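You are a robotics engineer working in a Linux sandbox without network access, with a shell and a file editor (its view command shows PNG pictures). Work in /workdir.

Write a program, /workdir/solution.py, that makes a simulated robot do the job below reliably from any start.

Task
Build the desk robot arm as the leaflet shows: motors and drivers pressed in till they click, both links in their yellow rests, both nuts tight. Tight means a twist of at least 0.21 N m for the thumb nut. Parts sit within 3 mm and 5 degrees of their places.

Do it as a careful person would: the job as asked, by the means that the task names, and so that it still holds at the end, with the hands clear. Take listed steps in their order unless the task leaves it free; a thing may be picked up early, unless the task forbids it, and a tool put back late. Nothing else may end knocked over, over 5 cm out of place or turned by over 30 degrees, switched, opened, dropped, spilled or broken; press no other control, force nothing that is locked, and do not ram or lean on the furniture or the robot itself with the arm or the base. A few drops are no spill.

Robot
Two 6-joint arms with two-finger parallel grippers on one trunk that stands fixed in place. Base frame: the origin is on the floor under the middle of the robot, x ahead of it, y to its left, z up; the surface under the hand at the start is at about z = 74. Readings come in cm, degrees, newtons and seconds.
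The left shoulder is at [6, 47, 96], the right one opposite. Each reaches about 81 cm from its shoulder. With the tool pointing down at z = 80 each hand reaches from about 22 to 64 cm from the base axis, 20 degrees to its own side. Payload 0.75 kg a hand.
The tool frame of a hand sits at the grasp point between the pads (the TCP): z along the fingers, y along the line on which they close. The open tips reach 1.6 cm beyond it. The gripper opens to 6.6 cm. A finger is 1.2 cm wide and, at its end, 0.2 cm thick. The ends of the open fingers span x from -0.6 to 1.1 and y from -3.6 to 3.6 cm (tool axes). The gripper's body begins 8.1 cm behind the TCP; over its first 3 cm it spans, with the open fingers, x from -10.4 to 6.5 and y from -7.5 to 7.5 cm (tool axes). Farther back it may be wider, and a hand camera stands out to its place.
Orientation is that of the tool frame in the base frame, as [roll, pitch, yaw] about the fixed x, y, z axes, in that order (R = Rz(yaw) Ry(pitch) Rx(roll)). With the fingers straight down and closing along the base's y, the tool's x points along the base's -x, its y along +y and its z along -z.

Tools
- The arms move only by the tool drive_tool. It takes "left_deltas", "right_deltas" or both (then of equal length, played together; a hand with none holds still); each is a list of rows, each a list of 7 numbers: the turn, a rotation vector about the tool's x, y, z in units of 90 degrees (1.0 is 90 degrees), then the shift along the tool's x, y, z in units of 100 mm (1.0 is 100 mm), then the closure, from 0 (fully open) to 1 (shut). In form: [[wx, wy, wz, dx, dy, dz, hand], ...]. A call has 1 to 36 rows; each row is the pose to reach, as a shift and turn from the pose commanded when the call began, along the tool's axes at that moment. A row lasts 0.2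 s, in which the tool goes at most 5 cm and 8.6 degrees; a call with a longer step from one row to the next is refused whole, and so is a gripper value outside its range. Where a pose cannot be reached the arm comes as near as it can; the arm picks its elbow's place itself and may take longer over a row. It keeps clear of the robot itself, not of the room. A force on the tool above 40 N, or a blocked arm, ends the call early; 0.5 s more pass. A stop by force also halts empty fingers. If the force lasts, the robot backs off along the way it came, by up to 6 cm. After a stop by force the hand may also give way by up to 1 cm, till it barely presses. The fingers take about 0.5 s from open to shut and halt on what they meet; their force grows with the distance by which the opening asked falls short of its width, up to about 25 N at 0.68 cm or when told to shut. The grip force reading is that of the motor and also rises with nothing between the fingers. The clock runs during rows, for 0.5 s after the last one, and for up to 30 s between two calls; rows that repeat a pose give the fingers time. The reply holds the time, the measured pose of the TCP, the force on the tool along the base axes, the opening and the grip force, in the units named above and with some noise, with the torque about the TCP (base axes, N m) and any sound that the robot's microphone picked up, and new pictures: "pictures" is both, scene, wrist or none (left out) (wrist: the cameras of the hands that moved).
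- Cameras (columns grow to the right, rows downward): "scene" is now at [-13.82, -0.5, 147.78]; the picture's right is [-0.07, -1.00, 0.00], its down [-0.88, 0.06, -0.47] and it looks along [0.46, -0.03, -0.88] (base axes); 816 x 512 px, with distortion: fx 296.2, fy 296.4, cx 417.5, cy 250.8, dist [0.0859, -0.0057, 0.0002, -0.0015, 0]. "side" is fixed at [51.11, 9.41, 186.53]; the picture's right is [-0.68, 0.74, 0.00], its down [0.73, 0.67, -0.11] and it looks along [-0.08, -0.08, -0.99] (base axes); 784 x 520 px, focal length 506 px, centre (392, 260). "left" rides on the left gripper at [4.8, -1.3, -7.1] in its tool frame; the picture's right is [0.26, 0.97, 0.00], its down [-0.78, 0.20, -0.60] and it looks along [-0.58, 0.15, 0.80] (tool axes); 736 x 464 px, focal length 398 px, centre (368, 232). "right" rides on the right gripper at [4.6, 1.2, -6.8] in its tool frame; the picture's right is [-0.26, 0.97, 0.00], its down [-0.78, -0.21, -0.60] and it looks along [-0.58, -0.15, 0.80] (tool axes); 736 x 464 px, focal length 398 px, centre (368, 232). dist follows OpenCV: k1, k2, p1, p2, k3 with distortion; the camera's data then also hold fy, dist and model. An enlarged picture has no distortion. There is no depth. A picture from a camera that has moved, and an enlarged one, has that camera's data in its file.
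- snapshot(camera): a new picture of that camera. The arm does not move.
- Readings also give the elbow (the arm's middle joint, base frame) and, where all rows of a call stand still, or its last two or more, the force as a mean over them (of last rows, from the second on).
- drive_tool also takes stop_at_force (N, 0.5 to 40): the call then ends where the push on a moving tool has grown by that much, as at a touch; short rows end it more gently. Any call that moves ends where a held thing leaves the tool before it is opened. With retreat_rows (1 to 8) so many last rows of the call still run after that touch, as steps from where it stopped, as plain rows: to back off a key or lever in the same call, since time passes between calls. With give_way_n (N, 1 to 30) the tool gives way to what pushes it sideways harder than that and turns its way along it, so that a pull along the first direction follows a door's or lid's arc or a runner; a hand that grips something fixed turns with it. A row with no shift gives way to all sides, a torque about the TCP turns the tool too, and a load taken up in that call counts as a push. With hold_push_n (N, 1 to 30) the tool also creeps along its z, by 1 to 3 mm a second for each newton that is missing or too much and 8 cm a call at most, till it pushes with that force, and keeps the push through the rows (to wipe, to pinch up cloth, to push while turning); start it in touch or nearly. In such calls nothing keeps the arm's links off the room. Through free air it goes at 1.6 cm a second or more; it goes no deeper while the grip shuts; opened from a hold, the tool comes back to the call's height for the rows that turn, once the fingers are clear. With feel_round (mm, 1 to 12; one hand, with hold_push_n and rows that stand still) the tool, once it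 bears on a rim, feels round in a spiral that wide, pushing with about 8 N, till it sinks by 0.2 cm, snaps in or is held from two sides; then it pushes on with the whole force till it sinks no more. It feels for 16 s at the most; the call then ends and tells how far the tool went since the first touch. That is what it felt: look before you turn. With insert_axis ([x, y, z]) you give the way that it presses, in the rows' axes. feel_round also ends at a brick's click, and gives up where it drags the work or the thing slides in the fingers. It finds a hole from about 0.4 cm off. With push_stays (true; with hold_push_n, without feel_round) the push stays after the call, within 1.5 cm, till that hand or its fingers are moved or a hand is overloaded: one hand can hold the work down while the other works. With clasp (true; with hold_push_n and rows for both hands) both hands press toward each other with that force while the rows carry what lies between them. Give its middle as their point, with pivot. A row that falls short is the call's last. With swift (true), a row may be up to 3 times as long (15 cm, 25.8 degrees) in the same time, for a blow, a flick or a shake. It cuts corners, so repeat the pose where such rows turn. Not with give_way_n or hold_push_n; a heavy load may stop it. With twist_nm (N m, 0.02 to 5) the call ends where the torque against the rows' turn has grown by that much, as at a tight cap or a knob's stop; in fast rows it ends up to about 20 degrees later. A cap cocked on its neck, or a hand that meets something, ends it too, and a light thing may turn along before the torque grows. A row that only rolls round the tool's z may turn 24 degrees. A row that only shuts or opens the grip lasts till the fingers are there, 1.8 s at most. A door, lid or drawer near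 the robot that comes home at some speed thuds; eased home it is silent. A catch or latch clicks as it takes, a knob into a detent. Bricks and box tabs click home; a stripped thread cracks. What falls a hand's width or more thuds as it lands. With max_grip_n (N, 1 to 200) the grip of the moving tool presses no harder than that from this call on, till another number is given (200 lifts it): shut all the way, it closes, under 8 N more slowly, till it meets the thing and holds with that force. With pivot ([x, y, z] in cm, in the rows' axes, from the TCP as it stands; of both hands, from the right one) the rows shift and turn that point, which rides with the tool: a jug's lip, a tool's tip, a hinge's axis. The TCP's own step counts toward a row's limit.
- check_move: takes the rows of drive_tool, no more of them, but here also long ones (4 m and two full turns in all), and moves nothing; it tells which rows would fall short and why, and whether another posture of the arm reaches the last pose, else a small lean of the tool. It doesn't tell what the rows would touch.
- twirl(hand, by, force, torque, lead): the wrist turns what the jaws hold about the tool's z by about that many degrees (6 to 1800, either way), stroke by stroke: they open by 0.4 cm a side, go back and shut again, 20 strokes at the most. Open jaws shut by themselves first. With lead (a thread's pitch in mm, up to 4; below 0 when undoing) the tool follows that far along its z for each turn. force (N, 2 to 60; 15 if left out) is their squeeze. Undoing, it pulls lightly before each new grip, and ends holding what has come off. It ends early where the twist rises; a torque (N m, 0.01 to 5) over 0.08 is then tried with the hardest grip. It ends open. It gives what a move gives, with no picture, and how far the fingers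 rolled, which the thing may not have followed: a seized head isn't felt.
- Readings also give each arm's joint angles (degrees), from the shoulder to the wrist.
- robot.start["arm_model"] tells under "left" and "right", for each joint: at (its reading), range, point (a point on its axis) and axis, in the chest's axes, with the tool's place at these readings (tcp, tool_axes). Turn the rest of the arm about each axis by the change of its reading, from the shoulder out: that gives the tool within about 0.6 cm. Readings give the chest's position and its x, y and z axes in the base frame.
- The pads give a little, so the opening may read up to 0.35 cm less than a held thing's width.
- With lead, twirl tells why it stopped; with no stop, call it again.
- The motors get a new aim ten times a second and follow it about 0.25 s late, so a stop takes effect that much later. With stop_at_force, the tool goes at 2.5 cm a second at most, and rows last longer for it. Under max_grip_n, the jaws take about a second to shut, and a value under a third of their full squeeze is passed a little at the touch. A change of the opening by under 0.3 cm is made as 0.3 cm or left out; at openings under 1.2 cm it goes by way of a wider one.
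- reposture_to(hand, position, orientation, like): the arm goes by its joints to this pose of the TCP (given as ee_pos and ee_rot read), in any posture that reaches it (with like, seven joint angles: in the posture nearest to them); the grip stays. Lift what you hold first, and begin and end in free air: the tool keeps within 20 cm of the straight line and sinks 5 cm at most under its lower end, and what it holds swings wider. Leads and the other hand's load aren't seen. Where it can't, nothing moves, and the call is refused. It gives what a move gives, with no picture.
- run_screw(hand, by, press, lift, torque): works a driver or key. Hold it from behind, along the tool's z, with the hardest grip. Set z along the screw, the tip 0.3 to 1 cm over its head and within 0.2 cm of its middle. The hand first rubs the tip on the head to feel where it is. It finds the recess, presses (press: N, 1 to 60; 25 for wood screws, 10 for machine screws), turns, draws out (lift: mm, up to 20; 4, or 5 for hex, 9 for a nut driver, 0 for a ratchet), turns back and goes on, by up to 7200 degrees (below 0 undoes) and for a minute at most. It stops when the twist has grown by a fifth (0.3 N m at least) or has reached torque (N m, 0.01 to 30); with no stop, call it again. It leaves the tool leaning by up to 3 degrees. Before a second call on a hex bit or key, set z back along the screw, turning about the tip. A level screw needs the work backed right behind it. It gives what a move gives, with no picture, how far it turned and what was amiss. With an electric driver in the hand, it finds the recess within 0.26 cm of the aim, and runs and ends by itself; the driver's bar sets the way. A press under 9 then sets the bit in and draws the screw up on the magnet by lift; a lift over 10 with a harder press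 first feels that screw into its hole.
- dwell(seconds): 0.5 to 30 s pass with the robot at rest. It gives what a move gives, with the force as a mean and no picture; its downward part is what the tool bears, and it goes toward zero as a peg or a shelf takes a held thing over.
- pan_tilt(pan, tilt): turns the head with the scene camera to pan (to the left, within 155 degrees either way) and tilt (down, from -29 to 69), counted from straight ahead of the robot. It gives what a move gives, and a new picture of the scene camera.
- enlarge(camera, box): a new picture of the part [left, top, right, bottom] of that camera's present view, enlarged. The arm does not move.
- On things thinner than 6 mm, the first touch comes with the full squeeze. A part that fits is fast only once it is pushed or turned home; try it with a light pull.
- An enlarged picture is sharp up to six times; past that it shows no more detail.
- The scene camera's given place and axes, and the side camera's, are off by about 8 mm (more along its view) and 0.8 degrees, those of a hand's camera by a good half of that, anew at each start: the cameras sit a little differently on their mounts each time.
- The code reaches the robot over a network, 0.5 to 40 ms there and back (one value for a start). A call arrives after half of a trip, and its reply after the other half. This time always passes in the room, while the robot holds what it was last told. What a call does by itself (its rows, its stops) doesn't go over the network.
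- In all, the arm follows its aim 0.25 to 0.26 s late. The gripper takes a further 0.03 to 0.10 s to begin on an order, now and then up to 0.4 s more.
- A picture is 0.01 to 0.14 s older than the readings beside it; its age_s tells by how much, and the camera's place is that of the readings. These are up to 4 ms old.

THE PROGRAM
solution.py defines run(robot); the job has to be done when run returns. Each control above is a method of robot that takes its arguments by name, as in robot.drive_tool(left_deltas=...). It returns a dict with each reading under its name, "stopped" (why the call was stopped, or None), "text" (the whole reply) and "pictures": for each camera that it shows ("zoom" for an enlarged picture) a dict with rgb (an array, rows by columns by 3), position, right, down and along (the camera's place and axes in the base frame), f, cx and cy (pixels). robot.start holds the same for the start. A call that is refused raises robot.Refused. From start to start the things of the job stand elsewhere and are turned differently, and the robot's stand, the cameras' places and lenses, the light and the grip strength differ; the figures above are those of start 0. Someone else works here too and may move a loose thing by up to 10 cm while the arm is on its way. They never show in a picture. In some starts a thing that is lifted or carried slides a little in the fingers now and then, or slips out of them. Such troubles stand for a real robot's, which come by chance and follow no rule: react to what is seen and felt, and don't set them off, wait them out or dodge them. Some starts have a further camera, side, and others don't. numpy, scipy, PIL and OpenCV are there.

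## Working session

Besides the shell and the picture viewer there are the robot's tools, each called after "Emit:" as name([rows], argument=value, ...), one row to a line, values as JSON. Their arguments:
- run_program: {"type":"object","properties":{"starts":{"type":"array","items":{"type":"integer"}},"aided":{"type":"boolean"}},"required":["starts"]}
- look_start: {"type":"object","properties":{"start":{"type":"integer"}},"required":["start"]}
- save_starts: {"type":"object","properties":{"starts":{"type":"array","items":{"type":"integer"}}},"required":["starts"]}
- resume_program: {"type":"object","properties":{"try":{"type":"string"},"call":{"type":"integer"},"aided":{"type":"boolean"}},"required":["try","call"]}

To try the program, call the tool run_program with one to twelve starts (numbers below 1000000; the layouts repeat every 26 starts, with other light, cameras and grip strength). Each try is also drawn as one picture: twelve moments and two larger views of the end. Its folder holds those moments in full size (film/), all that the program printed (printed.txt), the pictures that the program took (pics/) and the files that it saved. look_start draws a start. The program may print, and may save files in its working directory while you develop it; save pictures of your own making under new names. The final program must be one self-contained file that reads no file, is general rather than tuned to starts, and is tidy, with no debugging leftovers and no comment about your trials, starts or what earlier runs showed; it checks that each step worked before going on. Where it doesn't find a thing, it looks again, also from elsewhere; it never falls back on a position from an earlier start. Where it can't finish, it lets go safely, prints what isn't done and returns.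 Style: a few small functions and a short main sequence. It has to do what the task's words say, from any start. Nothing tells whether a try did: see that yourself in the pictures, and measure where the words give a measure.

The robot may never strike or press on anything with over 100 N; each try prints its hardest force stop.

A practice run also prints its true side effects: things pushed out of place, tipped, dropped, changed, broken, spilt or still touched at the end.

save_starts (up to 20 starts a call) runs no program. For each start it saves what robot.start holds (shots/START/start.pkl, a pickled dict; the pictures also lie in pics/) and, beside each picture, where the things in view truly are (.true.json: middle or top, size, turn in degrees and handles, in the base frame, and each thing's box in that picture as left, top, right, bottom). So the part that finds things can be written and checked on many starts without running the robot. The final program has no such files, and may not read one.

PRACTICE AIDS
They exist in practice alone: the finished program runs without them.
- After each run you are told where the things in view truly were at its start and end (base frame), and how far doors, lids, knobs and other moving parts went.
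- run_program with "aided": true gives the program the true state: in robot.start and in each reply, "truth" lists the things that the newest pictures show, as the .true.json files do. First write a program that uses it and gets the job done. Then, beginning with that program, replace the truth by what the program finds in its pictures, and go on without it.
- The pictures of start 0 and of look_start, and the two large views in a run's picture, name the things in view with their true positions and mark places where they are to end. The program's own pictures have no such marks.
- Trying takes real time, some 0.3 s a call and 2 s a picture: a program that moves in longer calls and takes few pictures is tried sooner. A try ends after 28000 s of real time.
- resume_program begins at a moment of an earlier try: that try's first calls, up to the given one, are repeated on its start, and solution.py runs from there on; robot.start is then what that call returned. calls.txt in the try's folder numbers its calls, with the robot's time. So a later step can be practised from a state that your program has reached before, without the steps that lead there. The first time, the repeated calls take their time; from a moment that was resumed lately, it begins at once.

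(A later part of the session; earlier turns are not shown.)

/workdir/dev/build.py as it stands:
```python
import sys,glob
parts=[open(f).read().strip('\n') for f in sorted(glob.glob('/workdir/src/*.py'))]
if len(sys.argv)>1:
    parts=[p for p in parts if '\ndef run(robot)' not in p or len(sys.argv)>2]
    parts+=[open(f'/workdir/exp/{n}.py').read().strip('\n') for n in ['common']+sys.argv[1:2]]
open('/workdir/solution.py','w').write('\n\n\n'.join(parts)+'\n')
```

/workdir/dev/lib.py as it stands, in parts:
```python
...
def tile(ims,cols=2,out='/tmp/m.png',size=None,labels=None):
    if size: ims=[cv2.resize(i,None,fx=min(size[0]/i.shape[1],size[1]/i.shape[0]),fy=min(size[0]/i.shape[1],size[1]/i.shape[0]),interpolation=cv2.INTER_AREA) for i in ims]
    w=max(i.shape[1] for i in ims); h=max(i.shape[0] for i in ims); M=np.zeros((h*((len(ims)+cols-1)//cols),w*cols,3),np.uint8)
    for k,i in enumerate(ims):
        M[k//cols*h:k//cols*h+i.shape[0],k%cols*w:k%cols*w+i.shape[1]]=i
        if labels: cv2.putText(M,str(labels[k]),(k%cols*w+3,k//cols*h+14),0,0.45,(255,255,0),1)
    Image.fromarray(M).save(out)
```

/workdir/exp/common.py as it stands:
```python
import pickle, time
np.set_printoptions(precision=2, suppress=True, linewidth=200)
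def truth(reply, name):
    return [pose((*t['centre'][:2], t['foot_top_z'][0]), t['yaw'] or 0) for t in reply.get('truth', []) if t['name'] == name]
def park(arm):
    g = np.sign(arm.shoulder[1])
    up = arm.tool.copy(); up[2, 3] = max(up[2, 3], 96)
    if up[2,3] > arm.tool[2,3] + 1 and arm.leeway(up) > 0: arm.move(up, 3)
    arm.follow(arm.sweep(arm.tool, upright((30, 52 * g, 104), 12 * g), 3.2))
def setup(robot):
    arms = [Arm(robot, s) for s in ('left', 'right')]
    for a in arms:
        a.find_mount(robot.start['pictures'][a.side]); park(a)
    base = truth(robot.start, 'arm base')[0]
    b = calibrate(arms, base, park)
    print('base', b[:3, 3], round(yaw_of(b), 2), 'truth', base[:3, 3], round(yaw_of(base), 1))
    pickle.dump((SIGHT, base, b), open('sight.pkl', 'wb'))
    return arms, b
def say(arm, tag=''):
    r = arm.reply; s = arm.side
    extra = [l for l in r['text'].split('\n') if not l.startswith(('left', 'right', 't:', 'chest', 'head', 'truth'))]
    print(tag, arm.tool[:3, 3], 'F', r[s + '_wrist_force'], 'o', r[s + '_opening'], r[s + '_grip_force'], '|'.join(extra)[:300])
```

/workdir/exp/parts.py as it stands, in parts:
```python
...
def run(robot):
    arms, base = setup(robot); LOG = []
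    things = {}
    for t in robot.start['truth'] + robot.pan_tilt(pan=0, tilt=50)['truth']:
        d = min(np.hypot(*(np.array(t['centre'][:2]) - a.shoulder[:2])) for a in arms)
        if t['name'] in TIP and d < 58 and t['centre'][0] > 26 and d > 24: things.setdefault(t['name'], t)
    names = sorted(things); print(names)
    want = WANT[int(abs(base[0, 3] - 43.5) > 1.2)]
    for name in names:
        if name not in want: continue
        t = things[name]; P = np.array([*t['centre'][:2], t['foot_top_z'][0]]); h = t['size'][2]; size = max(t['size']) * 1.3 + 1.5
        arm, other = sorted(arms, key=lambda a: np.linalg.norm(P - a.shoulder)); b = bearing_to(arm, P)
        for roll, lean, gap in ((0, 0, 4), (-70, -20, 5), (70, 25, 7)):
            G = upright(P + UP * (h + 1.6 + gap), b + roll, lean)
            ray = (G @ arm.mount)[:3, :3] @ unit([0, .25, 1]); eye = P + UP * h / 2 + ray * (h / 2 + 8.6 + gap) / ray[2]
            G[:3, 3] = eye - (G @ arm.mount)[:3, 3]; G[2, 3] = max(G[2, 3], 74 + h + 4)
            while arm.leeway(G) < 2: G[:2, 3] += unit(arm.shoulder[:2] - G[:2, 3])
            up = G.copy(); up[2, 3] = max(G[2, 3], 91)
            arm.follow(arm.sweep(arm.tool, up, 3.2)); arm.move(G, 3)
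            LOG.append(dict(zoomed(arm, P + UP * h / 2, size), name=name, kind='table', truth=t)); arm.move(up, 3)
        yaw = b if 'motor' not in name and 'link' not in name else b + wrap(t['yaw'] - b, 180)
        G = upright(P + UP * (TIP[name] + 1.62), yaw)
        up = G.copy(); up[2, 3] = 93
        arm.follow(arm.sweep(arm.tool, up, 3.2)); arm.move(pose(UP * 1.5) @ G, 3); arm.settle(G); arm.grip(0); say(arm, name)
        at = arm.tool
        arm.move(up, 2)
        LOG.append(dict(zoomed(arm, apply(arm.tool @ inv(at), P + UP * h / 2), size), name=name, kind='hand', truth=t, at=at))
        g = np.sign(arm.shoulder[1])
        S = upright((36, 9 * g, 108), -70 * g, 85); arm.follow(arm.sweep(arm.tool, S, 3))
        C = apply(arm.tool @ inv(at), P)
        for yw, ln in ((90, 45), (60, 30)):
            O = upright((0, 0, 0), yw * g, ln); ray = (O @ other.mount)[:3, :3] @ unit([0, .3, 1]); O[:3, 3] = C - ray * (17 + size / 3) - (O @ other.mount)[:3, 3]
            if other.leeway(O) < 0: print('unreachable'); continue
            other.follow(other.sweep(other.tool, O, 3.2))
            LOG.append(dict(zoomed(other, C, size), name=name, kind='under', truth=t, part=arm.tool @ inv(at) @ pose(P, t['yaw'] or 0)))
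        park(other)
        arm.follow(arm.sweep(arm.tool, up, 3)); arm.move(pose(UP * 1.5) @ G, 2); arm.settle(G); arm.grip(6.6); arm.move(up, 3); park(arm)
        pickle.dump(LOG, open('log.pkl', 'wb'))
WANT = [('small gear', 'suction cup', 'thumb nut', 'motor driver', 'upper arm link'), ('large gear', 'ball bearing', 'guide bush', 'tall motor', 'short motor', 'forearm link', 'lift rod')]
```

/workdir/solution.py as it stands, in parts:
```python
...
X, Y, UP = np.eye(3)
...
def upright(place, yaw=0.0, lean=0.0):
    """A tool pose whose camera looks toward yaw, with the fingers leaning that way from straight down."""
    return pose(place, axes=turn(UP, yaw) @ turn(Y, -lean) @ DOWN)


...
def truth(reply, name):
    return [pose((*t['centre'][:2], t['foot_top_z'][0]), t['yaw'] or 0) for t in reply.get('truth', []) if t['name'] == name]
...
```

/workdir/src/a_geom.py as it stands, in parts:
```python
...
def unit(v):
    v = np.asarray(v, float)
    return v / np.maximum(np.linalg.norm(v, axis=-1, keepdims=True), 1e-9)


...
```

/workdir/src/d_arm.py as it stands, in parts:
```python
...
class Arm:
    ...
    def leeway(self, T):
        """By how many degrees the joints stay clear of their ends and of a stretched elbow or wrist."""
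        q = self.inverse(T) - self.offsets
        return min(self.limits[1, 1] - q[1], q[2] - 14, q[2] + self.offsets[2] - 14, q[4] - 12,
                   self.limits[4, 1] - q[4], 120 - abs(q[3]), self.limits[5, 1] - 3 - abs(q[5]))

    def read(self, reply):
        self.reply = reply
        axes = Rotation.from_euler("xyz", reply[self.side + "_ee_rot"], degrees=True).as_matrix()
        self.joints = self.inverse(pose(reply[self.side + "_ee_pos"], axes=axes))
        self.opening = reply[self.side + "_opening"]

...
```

View /workdir/runs/015_start10/film.png

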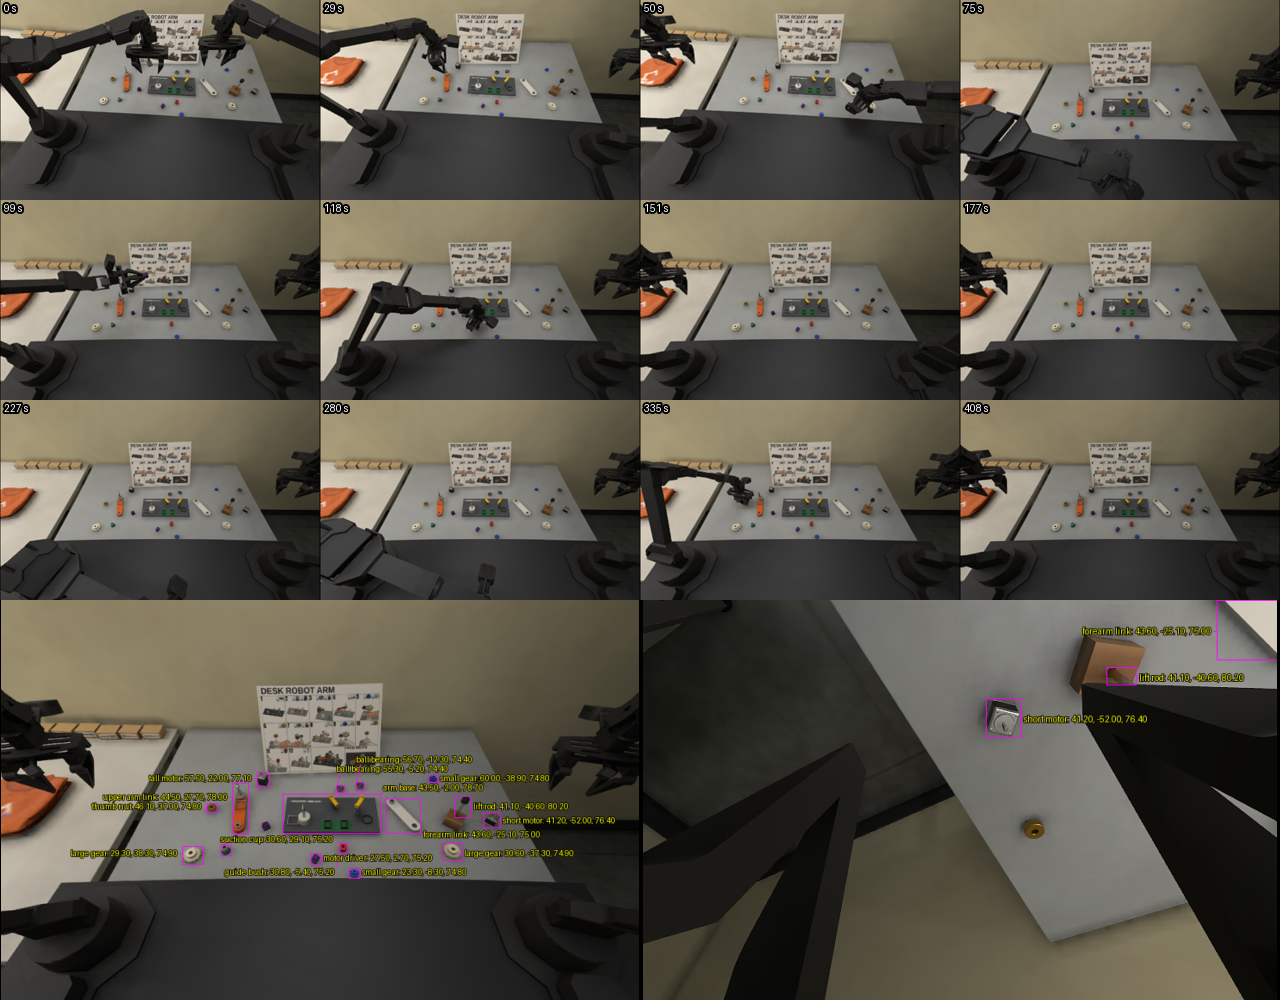

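```bash
cd /workdir; cat runs/015_start0/printed.txt | cut -c1-250; ls -la --time-style=full-iso runs/015_start0 | cut -c30-; ls runs/015_start0/pics | tail -3; python3 - <<'E'
import pickle
for r in('0','10'):
    L=pickle.load(open(f'runs/015_start{r}/log.pkl','rb')); print([(l['name'][:8],l['kind']) for l in L])
E
ps aux --sort=-%cpu | head -4 | cut -c1-160; grep -n "while" src/*.py exp/*.py
```

```text
left 0.91 494; left 0.9 465; left 0.94 370; left 0.93 429; left 0.92 463; left 0.94 554; right 0.93 491; right 0.95 331; right 0.87 411; right 0.92 415; right 0.87 550; right 0.93 461; 
rms 1.54 [array([-0.2, -0.1,  0.2, -0.6,  0.8,  1.5]), array([ 0.2,  0.4, -0.5, -0.8,  2.6, -0.1])] [[ 0.03 -0.02  0.09  0.   -0.   -0.01]
 [-0.04 -0.03  0.01  0.   -0.    0.  ]]
base [49.49  0.25 74.  ] -94.6 truth [50.3  0.5 74. ] -94.0
['ball bearing', 'forearm link', 'guide bush', 'large gear', 'lift rod', 'motor driver', 'short motor', 'small gear', 'suction cup', 'tall motor']
ball bearing [53.41 43.39 75.84] F [4.9, 0.2, 7.4] o 2.87 24.9 
forearm link [  0.27 -35.25  89.61] F [-1.0, 3.3, 1.0] o 0.0 19.8 

 4096 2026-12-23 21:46:26.263006254 +0000 .
 4096 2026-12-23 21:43:54.534999000 +0000 ..
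12288 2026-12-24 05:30:35.072337602 +0000 .link
01593 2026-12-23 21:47:54.439010469 +0000 log.pkl
 4096 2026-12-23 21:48:06.013220031 +0000 pics
  703 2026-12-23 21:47:20.071008826 +0000 printed.txt
 7898 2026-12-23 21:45:11.235458152 +0000 sight.pkl
28729 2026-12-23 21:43:54.539204696 +0000 solution.py
177_right.png
178_zoom.json
178_zoom.png
[('ball bea', 'table'), ('ball bea', 'table'), ('ball bea', 'table'), ('ball bea', 'hand'), ('ball bea', 'under'), ('ball bea', 'under'), ('forearm ', 'table'), ('forearm ', 'table'), ('forearm ', 'table'), ('forearm ', 'hand'), ('forearm ', 'under'), ('forearm ', 'under')]
[('motor dr', 'table'), ('motor dr', 'table'), ('motor dr', 'table'), ('motor dr', 'hand'), ('motor dr', 'under'), ('motor dr', 'under'), ('small ge', 'table'), ('small ge', 'table'), ('small ge', 'table'), ('small ge', 'hand'), ('suction ', 'table'), ('suction ', 'table'), ('suction ', 'table'), ('suction ', 'hand'), ('suction ', 'under'), ('suction ', 'under'), ('thumb nu', 'table'), ('thumb nu', 'table'), ('thumb nu', 'table'), ('thumb nu', 'hand'), ('thumb nu', 'under'), ('thumb nu', 'under'), ('upper ar', 'table'), ('upper ar', 'table'), ('upper ar', 'table'), ('upper ar', 'hand'), ('upper ar', 'under'), ('upper ar', 'under')]
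USER       PID %CPU %MEM    VSZ   RSS TTY      STAT START   TIME COMMAND
root         1  0.2  0.3  64936 12932 ?        S<Ll Dec23   1:05 /process_api --firecracker-init --addr 0.0.0.0:2024 --max-ws-buffer-size 32768 --block-local-co
root      2534  0.1  0.0      0     0 ?        I    05:30   0:00 [kdamond.0]
src/e_calib.py:55:            while arm.leeway(goal) < 6:
exp/parts.py:26:            while arm.leeway(G) < 2: G[:2, 3] += unit(arm.shoulder[:2] - G[:2, 3])
```

```bash
cd /workdir
python3 - <<'E'
s=open('src/e_calib.py').read()
s=s.replace('''            while arm.leeway(goal) < 6:
                goal[:2, 3] += unit(arm.shoulder[:2] - goal[:2, 3])
''','''            for _ in range(25):
                goal[:2, 3] += unit(arm.shoulder[:2] - goal[:2, 3]) * (arm.leeway(goal) < 6)
''')
open('src/e_calib.py','w').write(s)
s=open('exp/common.py').read()
s=s.replace("import pickle, time\n","import pickle, time, signal\ndef watchdog(seconds):\n    def ring_(*a): raise SystemExit('WATCHDOG')\n    signal.signal(signal.SIGALRM, ring_); signal.alarm(seconds)\nwatchdog(900)\n")
open('exp/common.py','w').write(s)
E
cat > /tmp/t.py <<'E'
exec(open('/workdir/dev/lib.py').read())
ims=[];lab=[]
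for r in('0','10'):
    for l in pickle.load(open(f'runs/015_start{r}/log.pkl','rb')):
        if l['kind']!='table' and l['name'] not in('forearm link','small gear'): ims.append(np.ascontiguousarray(l['zoom']['rgb'][::-1,::-1])); lab.append(l['name']+' '+l['kind'])
print(ims[0].shape); tile(ims,3,size=(520,330),labels=lab)
E
python3 /tmp/t.py
```

```text
(464, 736, 3)
```

View /tmp/m.png

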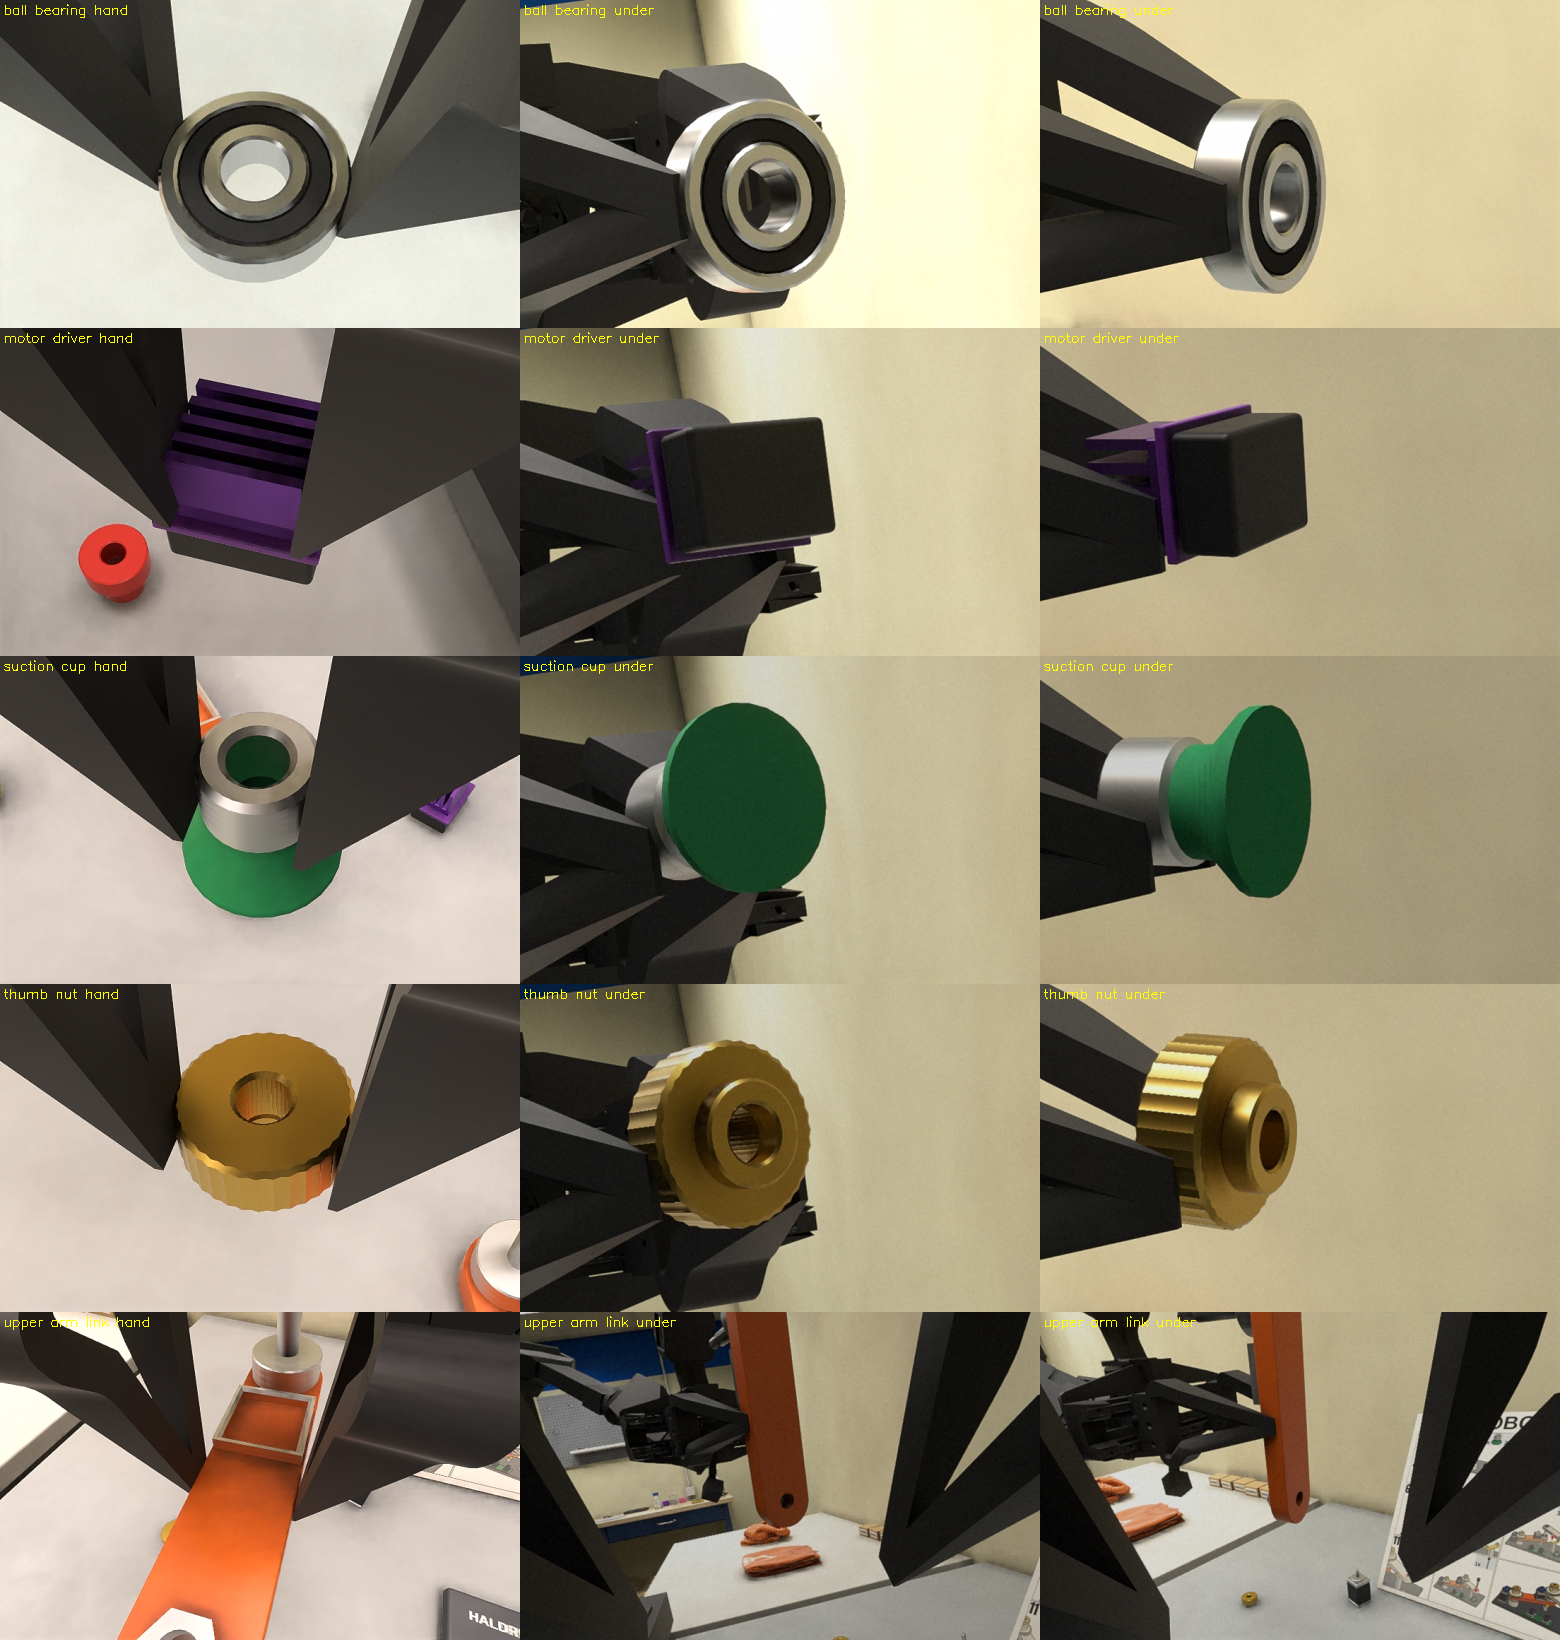

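```bash
cd /workdir; python3 - <<'E'
s=open('exp/parts.py').read()
s=s.replace("G = upright(P + UP * (h + 1.6 + gap), b + roll, lean)","G = upright((0, 0, 0), b + roll, lean)")
s=s.replace("            while arm.leeway(G) < 2: G[:2, 3] += unit(arm.shoulder[:2] - G[:2, 3])\n","            if arm.leeway(G) < 0 or G[0, 3] < 26: print('skip view', name, roll); continue\n")
s=s.replace("((0, 0, 4), (-70, -20, 5), (70, 25, 7))","((0, 0, 4), (-70, -15, 5), (70, 25, 5), (-140, 10, 5))")
s=s.replace("WANT[int(abs(base[0, 3] - 43.5) > 1.2)]","WANT[round(truth(robot.start, 'arm base')[0][0, 3], 1)]")
s=s[:s.index("WANT = [")]+"WANT = {43.5: ('upper arm link', 'forearm link', 'lift rod'), 44.1: ('large gear', 'small gear', 'guide bush'), 49.1: ('short motor', 'tall motor', 'motor driver'), 46.8: ('thumb nut', 'suction cup', 'ball bearing')}\n"
s=s.replace("for yw, ln in ((90, 45), (60, 30)):","for yw, ln in ((90, 45), (60, 30)) if name not in ('thumb nut', 'suction cup', 'ball bearing') else ((60, 30),):")
open('exp/parts.py','w').write(s)
E
python3 dev/build.py parts; python3 -m py_compile solution.py; grep -c while solution.py
```

```text
0
```

Emit:
run_program(starts=[10,6,7,25], aided=true)

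```text
start 10: the program ran to its end; ended at 217 s after 139 calls; force stops 0; side effects: none; picture: runs/016_start10/film.png
truly, at the start (base frame, cm): arm base middle [43.5, -2.0, 78.7], turned -90.0 degrees; upper arm link middle [44.5, 27.5, 78.0], turned 7.0 degrees; forearm link middle [43.6, -25.1, 75.0], turned -149.0 degrees; ball bearing middle [55.3, -5.2, 74.4], turned -37.0 degrees; large gear middle [29.3, 38.3, 74.9], turned -104.0 degrees; small gear middle [23.3, -8.3, 74.8], turned -94.0 degrees; ball bearing middle [56.7, -12.3, 74.4], turned 104.0 degrees; large gear middle [30.6, -37.3, 74.9], turned 116.0 degrees; small gear middle [59.7, -39.3, 74.8], turned 130.0 degrees; suction cup middle [30.7, 29.1, 75.2], turned -78.0 degrees; guide bush middle [30.8, -5.4, 75.2], turned 51.0 degrees; lift rod middle [41.1, -40.6, 80.2], turned -124.0 degrees; tall motor middle [57.6, 22.0, 77.1], turned -104.0 degrees; short motor middle [41.2, -52.0, 76.4], turned -131.0 degrees; thumb nut middle [46.1, 37.0, 74.8], turned -13.0 degrees; motor driver middle [27.8, 2.8, 75.2], turned -120.0 degrees
truly, at the end (base frame, cm): arm base middle [43.5, -2.0, 78.7], turned -90.0 degrees; upper arm link middle [44.5, 27.7, 78.0], turned 7.0 degrees; forearm link middle [43.5, -24.9, 75.0], turned -150.0 degrees; ball bearing middle [55.3, -5.2, 74.4], turned -37.0 degrees; large gear middle [29.3, 38.3, 74.9], turned -104.0 degrees; small gear middle [23.3, -8.3, 74.8], turned -94.0 degrees; ball bearing middle [56.7, -12.3, 74.4], turned 104.0 degrees; large gear middle [30.6, -37.3, 74.9], turned 116.0 degrees; small gear middle [59.7, -39.3, 74.8], turned 130.0 degrees; suction cup middle [30.7, 29.1, 75.2], turned -78.0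 degrees; guide bush middle [30.8, -5.4, 75.2], turned 51.0 degrees; lift rod middle [47.3, -42.1, 74.7], turned -54.0 degrees; tall motor middle [57.6, 22.0, 77.1], turned -104.0 degrees; short motor middle [41.2, -52.0, 76.4], turned -131.0 degrees; thumb nut middle [46.1, 37.0, 74.8], turned -13.0 degrees; motor driver middle [27.8, 2.8, 75.2], turned -120.0 degrees
left 0.94 475; left 0.91 449; left 0.95 313; left 0.96 443; left 0.96 443; left 0.92 550; right 0.95 469; right 0.9 302; right 0.85 419; right 0.87 408; right 0.89 563; right 0.92 469; 
rms 0.71 [array([ 0.2,  0. ,  0.1, -0.9, -1.2, -0.6]), array([ 0.9,  0.1, -0.2, -2.1, -1.3, -2.1])] [[ 0.01  0.    0.03  0.    0.    0.  ]
 [-0.03  0.    0.    0.    0.    0.01]]
base [43.71 -2.11 74.  ] -90.02 truth [43.5 -2.  74. ] -90.0
['forearm link', 'guide bush', 'large gear', 'lift rod', 'motor driver', 'short motor', 'small gear', 'suction cup', 'tall motor', 'thumb nut', 'upper arm link']
skip view forearm link -140
forearm link [ 43.6  -25.11  75.86] F [-3.8, -1.6, 3.5] o 3.53 33.0 
skip view lift rod 0
skip view lift rod 70
skip view lift rod -140
lift rod [ 41.1  -40.6   86.47] F [-1.0, -0.1, 5.9] o 1.77 32.7 
skip view upper arm link 70
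skip view upper arm link -140
upper arm link [44.47 27.42 75.88] F [-5.7, 2.8, 2.4] o 3.55 32.8

start 6: the program ran to its end; ended at 232 s after 143 calls; force stops 0; side effects: none; picture: runs/016_start6/film.png
truly, at the start (base frame, cm): arm base middle [44.1, -3.8, 78.7], turned -92.0 degrees; upper arm link middle [63.4, 32.0, 78.0], turned -91.0 degrees; forearm link middle [63.6, -38.2, 75.0], turned 39.0 degrees; ball bearing middle [30.9, 33.9, 74.4], turned -38.0 degrees; large gear middle [31.8, 20.6, 74.9], turned -96.0 degrees; small gear middle [43.5, 20.0, 74.8], turned -40.0 degrees; ball bearing middle [30.2, 3.8, 74.4], turned -168.0 degrees; large gear middle [38.5, -38.2, 74.9], turned 155.0 degrees; small gear middle [59.0, -19.2, 74.8], turned -115.0 degrees; suction cup middle [30.7, 9.5, 75.2], turned 14.0 degrees; guide bush middle [31.7, -19.6, 75.2], turned 166.0 degrees; lift rod middle [52.0, -40.6, 80.2], turned -76.0 degrees; tall motor middle [48.8, 34.4, 77.1], turned 81.0 degrees; short motor middle [41.6, -27.2, 76.4], turned 152.0 degrees; thumb nut middle [41.7, 31.4, 74.8], turned -177.0 degrees; motor driver middle [58.3, 6.1, 75.2], turned 22.0 degrees
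truly, at the end (base frame, cm): arm base middle [44.1, -3.8, 78.7], turned -92.0 degrees; upper arm link middle [63.4, 32.0, 78.0], turned -91.0 degrees; forearm link middle [63.6, -38.2, 75.0], turned 39.0 degrees; ball bearing middle [30.9, 33.9, 74.4], turned -38.0 degrees; large gear middle [32.0, 20.8, 74.9], turned -96.0 degrees; small gear middle [43.5, 20.2, 74.8], turned -36.0 degrees; ball bearing middle [30.2, 3.8, 74.4], turned -168.0 degrees; large gear middle [38.5, -38.2, 74.9], turned 155.0 degrees; small gear middle [59.0, -19.2, 74.8], turned -115.0 degrees; suction cup middle [30.7, 9.5, 75.2], turned 14.0 degrees; guide bush middle [33.4, -12.5, 75.2], turned 163.0 degrees; lift rod middle [52.0, -40.6, 80.2], turned -76.0 degrees; tall motor middle [48.8, 34.4, 77.1], turned 81.0 degrees; short motor middle [41.6, -27.2, 76.4], turned 152.0 degrees; thumb nut middle [41.7, 31.4, 74.8], turned -177.0 degrees; motor driver middle [58.3, 6.1, 75.2], turned 22.0 degrees
left 0.94 506; left 0.91 437; left 0.98 343; left 0.94 438; left 0.92 488; left 0.92 550; right 0.95 535; right 0.92 415; right 0.85 418; right 0.86 414; right 0.88 571; right 0.92 498; 
rms 0.93 [array([-0.2,  0.2, -0. ,  0. ,  0.1, -2.5]), array([ 1.4,  0.3,  0.1, -4.4,  0. , -1. ])] [[-0.02  0.01  0.05 -0.   -0.   -0.  ]
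 [ 0.04 -0.02 -0.02  0.01  0.   -0.  ]]
base [43.9  -3.97 74.  ] -91.6 truth [44.1 -3.8 74. ] -92.0
['ball bearing', 'guide bush', 'large gear', 'lift rod', 'short motor', 'small gear', 'suction cup', 'tall motor', 'thumb nut']
skip view guide bush 0
skip view guide bush -70
skip view guide bush -140
guide bush [ 31.73 -19.67  77.19] F [-0.6, 0.7, 1.2] o 0.0 21.6 
skip view large gear 0
skip view large gear 70
large gear [31.86 20.55 76.8 ] F [3.3, -4.9, 0.3] o 2.67 27.9 
skip view small gear 70
skip view small gear -140
small gear [43.49 19.95 76.49] F [-3.2, 3.3, 1.4] o 1.26 28.3

start 7: the program ran to its end; ended at 245 s after 149 calls; force stops 0; side effects: none; picture: runs/016_start7/film.png
truly, at the start (base frame, cm): arm base middle [49.1, 3.7, 78.7], turned -91.0 degrees; upper arm link middle [62.5, 37.0, 78.0], turned 24.0 degrees; forearm link middle [55.6, -26.0, 75.0], turned -53.0 degrees; ball bearing middle [49.9, 25.6, 74.4], turned 61.0 degrees; large gear middle [37.8, 40.7, 74.9], turned -17.0 degrees; small gear middle [32.7, -2.4, 74.8], turned -78.0 degrees; ball bearing middle [46.1, -27.7, 74.4], turned -4.0 degrees; large gear middle [40.3, -39.9, 74.9], turned -22.0 degrees; small gear middle [32.4, -18.8, 74.8], turned -102.0 degrees; suction cup middle [34.9, 21.1, 75.2], turned 150.0 degrees; guide bush middle [27.6, -5.9, 75.2], turned 65.0 degrees; lift rod middle [63.6, -39.8, 80.2], turned -62.0 degrees; tall motor middle [35.6, 11.7, 77.1], turned 150.0 degrees; short motor middle [34.9, -32.9, 76.4], turned -88.0 degrees; thumb nut middle [44.3, 48.4, 74.8], turned -138.0 degrees; motor driver middle [30.2, 14.2, 75.2], turned 88.0 degrees
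truly, at the end (base frame, cm): arm base middle [49.1, 3.7, 78.7], turned -91.0 degrees; upper arm link middle [62.5, 37.0, 78.0], turned 24.0 degrees; forearm link middle [55.6, -26.0, 75.0], turned -53.0 degrees; ball bearing middle [49.9, 25.6, 74.4], turned 61.0 degrees; large gear middle [37.8, 40.7, 74.9], turned -17.0 degrees; small gear middle [32.7, -2.4, 74.8], turned -78.0 degrees; ball bearing middle [46.1, -27.7, 74.4], turned -4.0 degrees; large gear middle [40.3, -39.9, 74.9], turned -22.0 degrees; small gear middle [32.4, -18.8, 74.8], turned -102.0 degrees; suction cup middle [34.9, 21.1, 75.2], turned 150.0 degrees; guide bush middle [27.6, -5.9, 75.2], turned 65.0 degrees; lift rod middle [63.6, -39.8, 80.2], turned -62.0 degrees; tall motor middle [35.6, 11.6, 77.1], turned 150.0 degrees; short motor middle [34.9, -32.9, 76.4], turned -88.0 degrees; thumb nut middle [44.3, 48.4, 74.8], turned -138.0 degrees; motor driver middle [29.8, 14.4, 75.2], turned 87.0 degrees
left 0.9 472; left 0.91 446; left 0.9 320; left 0.9 431; left 0.89 463; left 0.89 553; right 0.97 494; right 0.98 348; right 0.92 423; right 0.92 415; right 0.91 546; right 0.95 496; 
rms 1.04 [array([ 1.9, -0.2,  0. , -5.2, -0.6,  2. ]), array([-0.8,  0.2, -0.2,  1.5,  0.2,  1.6])] [[ 0.04  0.01  0.02  0.   -0.   -0.01]
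 [-0.01  0.08  0.08 -0.   -0.   -0.  ]]
base [49.55  3.44 74.  ] -90.77 truth [49.1  3.7 74. ] -91.0
['ball bearing', 'forearm link', 'guide bush', 'large gear', 'motor driver', 'short motor', 'small gear', 'suction cup', 'tall motor', 'thumb nut', 'upper arm link']
skip view motor driver 0
skip view motor driver 70
motor driver [30.11 14.21 76.61] F [0.6, -0.8, 7.7] o 1.68 31.2 
skip view short motor 0
short motor [ 34.95 -32.76  77.46] F [6.3, 2.3, 1.1] o 2.77 30.6 
skip view tall motor 0
skip view tall motor 70
skip view tall motor -140
tall motor [35.62 11.75 78.27] F [-1.4, 1.1, 4.1] o 2.74 30.7

start 25: the program ran to its end; ended at 232 s after 139 calls; force stops 0; side effects: none; picture: runs/016_start25/film.png
truly, at the start (base frame, cm): arm base middle [46.8, -2.2, 78.7], turned -88.0 degrees; upper arm link middle [52.7, 36.4, 78.0], turned 152.0 degrees; forearm link middle [51.2, -23.3, 75.0], turned 180.0 degrees; ball bearing middle [59.1, 5.8, 74.4], turned -156.0 degrees; large gear middle [31.1, 4.7, 74.9], turned 174.0 degrees; small gear middle [33.3, 33.3, 74.8], turned -164.0 degrees; ball bearing middle [61.5, -41.4, 74.4], turned 166.0 degrees; large gear middle [32.0, -26.8, 74.9], turned -106.0 degrees; small gear middle [61.1, -17.0, 74.8], turned 114.0 degrees; suction cup middle [28.3, -5.7, 75.2], turned 130.0 degrees; guide bush middle [33.2, -16.6, 75.2], turned -72.0 degrees; lift rod middle [49.0, -44.0, 80.2], turned -80.0 degrees; tall motor middle [52.4, 26.5, 77.1], turned -30.0 degrees; short motor middle [59.9, -7.6, 76.4], turned -115.0 degrees; thumb nut middle [36.9, 22.1, 74.8], turned 51.0 degrees; motor driver middle [65.0, 19.4, 75.2], turned 23.0 degrees
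truly, at the end (base frame, cm): arm base middle [46.8, -2.2, 78.7], turned -88.0 degrees; upper arm link middle [52.7, 36.4, 78.0], turned 152.0 degrees; forearm link middle [51.2, -23.3, 75.0], turned 180.0 degrees; ball bearing middle [59.1, 5.8, 74.4], turned -156.0 degrees; large gear middle [31.1, 4.7, 74.9], turned 174.0 degrees; small gear middle [33.3, 33.3, 74.8], turned -164.0 degrees; ball bearing middle [63.2, -41.7, 74.4], turned 121.0 degrees; large gear middle [32.0, -26.8, 74.9], turned -106.0 degrees; small gear middle [61.1, -17.0, 74.8], turned 114.0 degrees; suction cup middle [28.1, -5.7, 75.2], turned 131.0 degrees; guide bush middle [33.2, -16.6, 75.2], turned -72.0 degrees; lift rod middle [48.7, -43.9, 80.2], turned -82.0 degrees; tall motor middle [52.4, 26.5, 77.1], turned -30.0 degrees; short motor middle [59.9, -7.6, 76.4], turned -115.0 degrees; thumb nut middle [36.8, 22.0, 74.8], turned 51.0 degrees; motor driver middle [65.0, 19.4, 75.2], turned 23.0 degrees
left 0.92 527; left 0.9 454; left 0.97 293; left 0.94 425; left 0.9 456; left 0.92 543; right 0.94 379; right 0.92 325; right 0.84 422; right 0.86 437; right 0.87 551; right 0.91 463; 
rms 1.01 [array([-0.8,  0.3, -0.1,  2.8,  0.4,  0.6]), array([ 1.1,  0.2, -0.2, -1.7, -1.6,  1.9])] [[ 0.01 -0.01  0.04 -0.    0.    0.  ]
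 [ 0.01 -0.05 -0.02  0.   -0.   -0.  ]]
base [46.77 -1.92 74.  ] -87.32 truth [46.8 -2.2 74. ] -88.0
['ball bearing', 'forearm link', 'guide bush', 'large gear', 'lift rod', 'small gear', 'suction cup', 'tall motor', 'thumb nut', 'upper arm link']
skip view ball bearing -140
ball bearing [ 61.51 -41.45  75.78] F [-0.5, -0.4, 2.1] o 0.0 25.5 
skip view suction cup 0
skip view suction cup -70
skip view suction cup -140
suction cup [28.24 -5.65 77.04] F [-0.2, -1.4, 4.7] o 1.62 33.1 
skip view thumb nut 70
thumb nut [37.13 21.89 76.53] F [2.0, -1.7, -0.2] o 2.7 33.1
```

```bash
cd /workdir; cat > /tmp/t.py <<'E'
exec(open('/workdir/dev/lib.py').read())
ims=[];lab=[]
for r in sys.argv[1].split(','):
    for i,l in enumerate(pickle.load(open(f'runs/016_start{r}/log.pkl','rb'))):
        if any(n in l['name'] for n in sys.argv[2].split(',')): ims.append(np.ascontiguousarray(l['zoom']['rgb'][::-1,::-1])); lab.append(f"{r}:{i} "+l['name']+' '+l['kind'])
tile(ims,4,size=(480,303),labels=lab)
E
python3 /tmp/t.py 6,7 gear,motor
```

```text
(no output)
```

View /tmp/m.png

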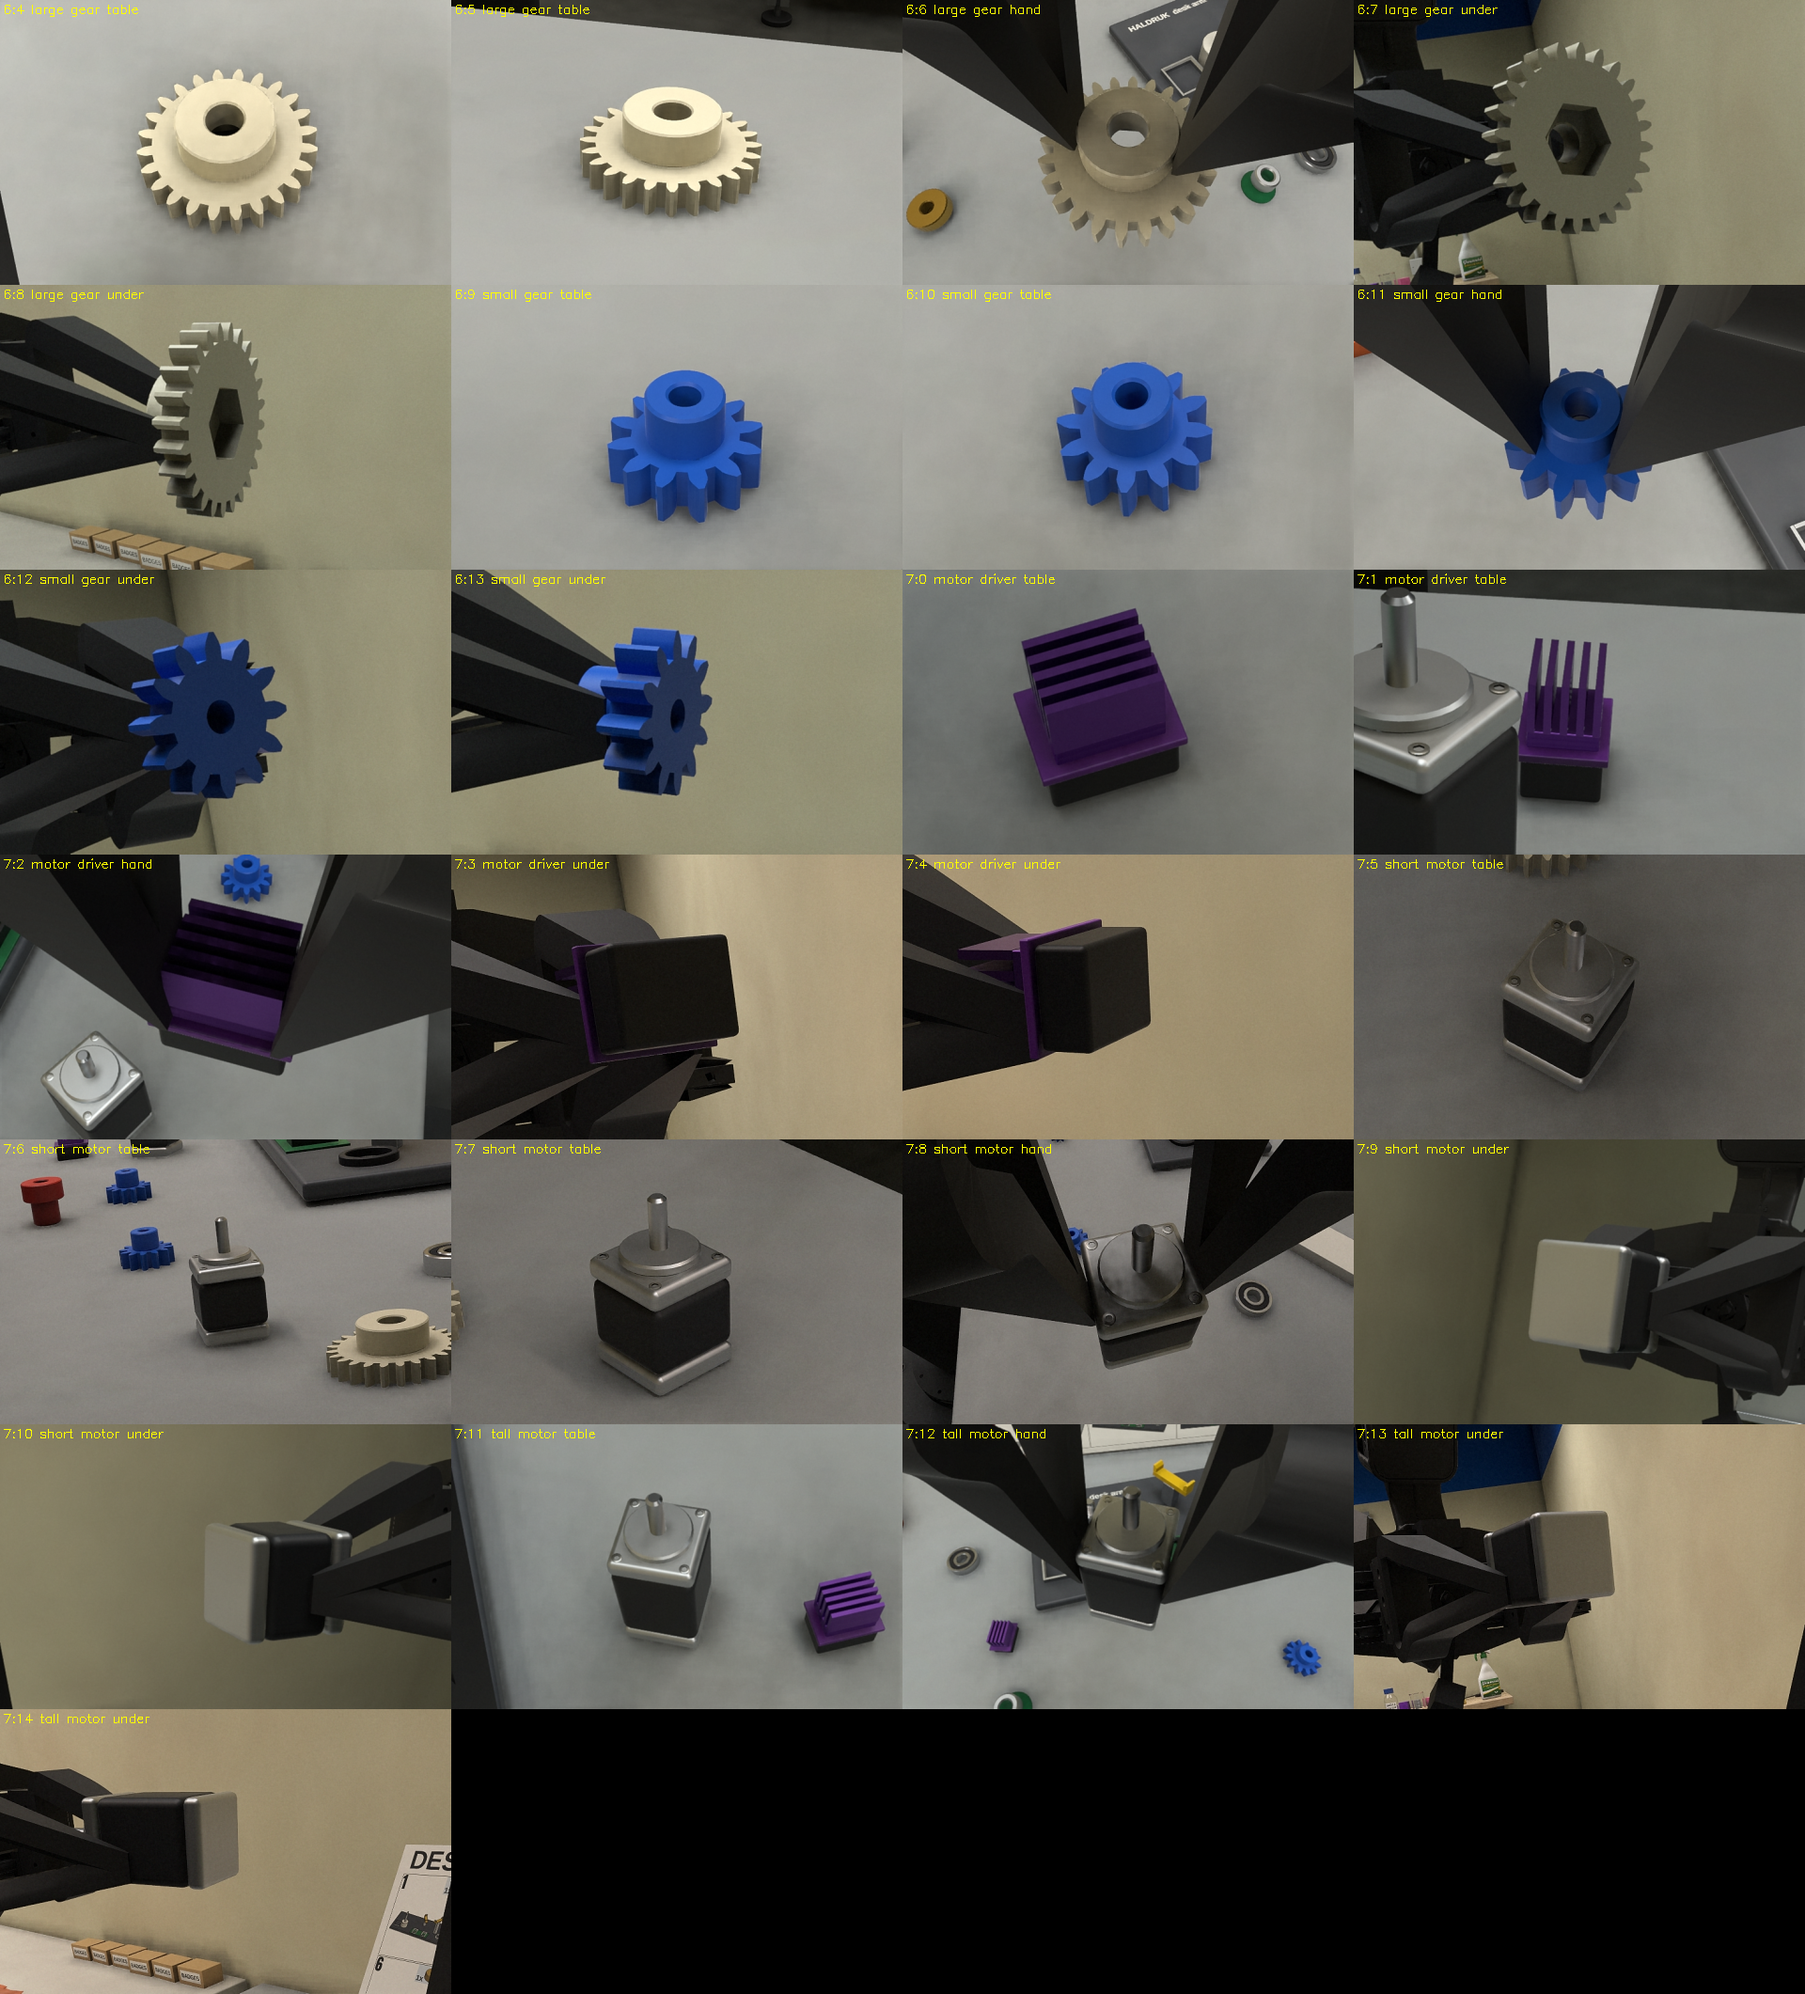

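```bash
cd /workdir; python3 - <<'E'
exec(open('/workdir/dev/lib.py').read())
ims=[];lab=[]
for r,ix in (('10',None),('25',(0,1,5,8,9)),('6',(0,))):
    for i,l in enumerate(pickle.load(open(f'runs/016_start{r}/log.pkl','rb'))):
        if ix is None or i in ix: ims.append(np.ascontiguousarray(l['zoom']['rgb'][::-1,::-1])); lab.append(f"{r}:{i} "+l['name']+' '+l['kind'])
tile(ims,4,size=(440,278),labels=lab)
E
```

```text
(no output)
```

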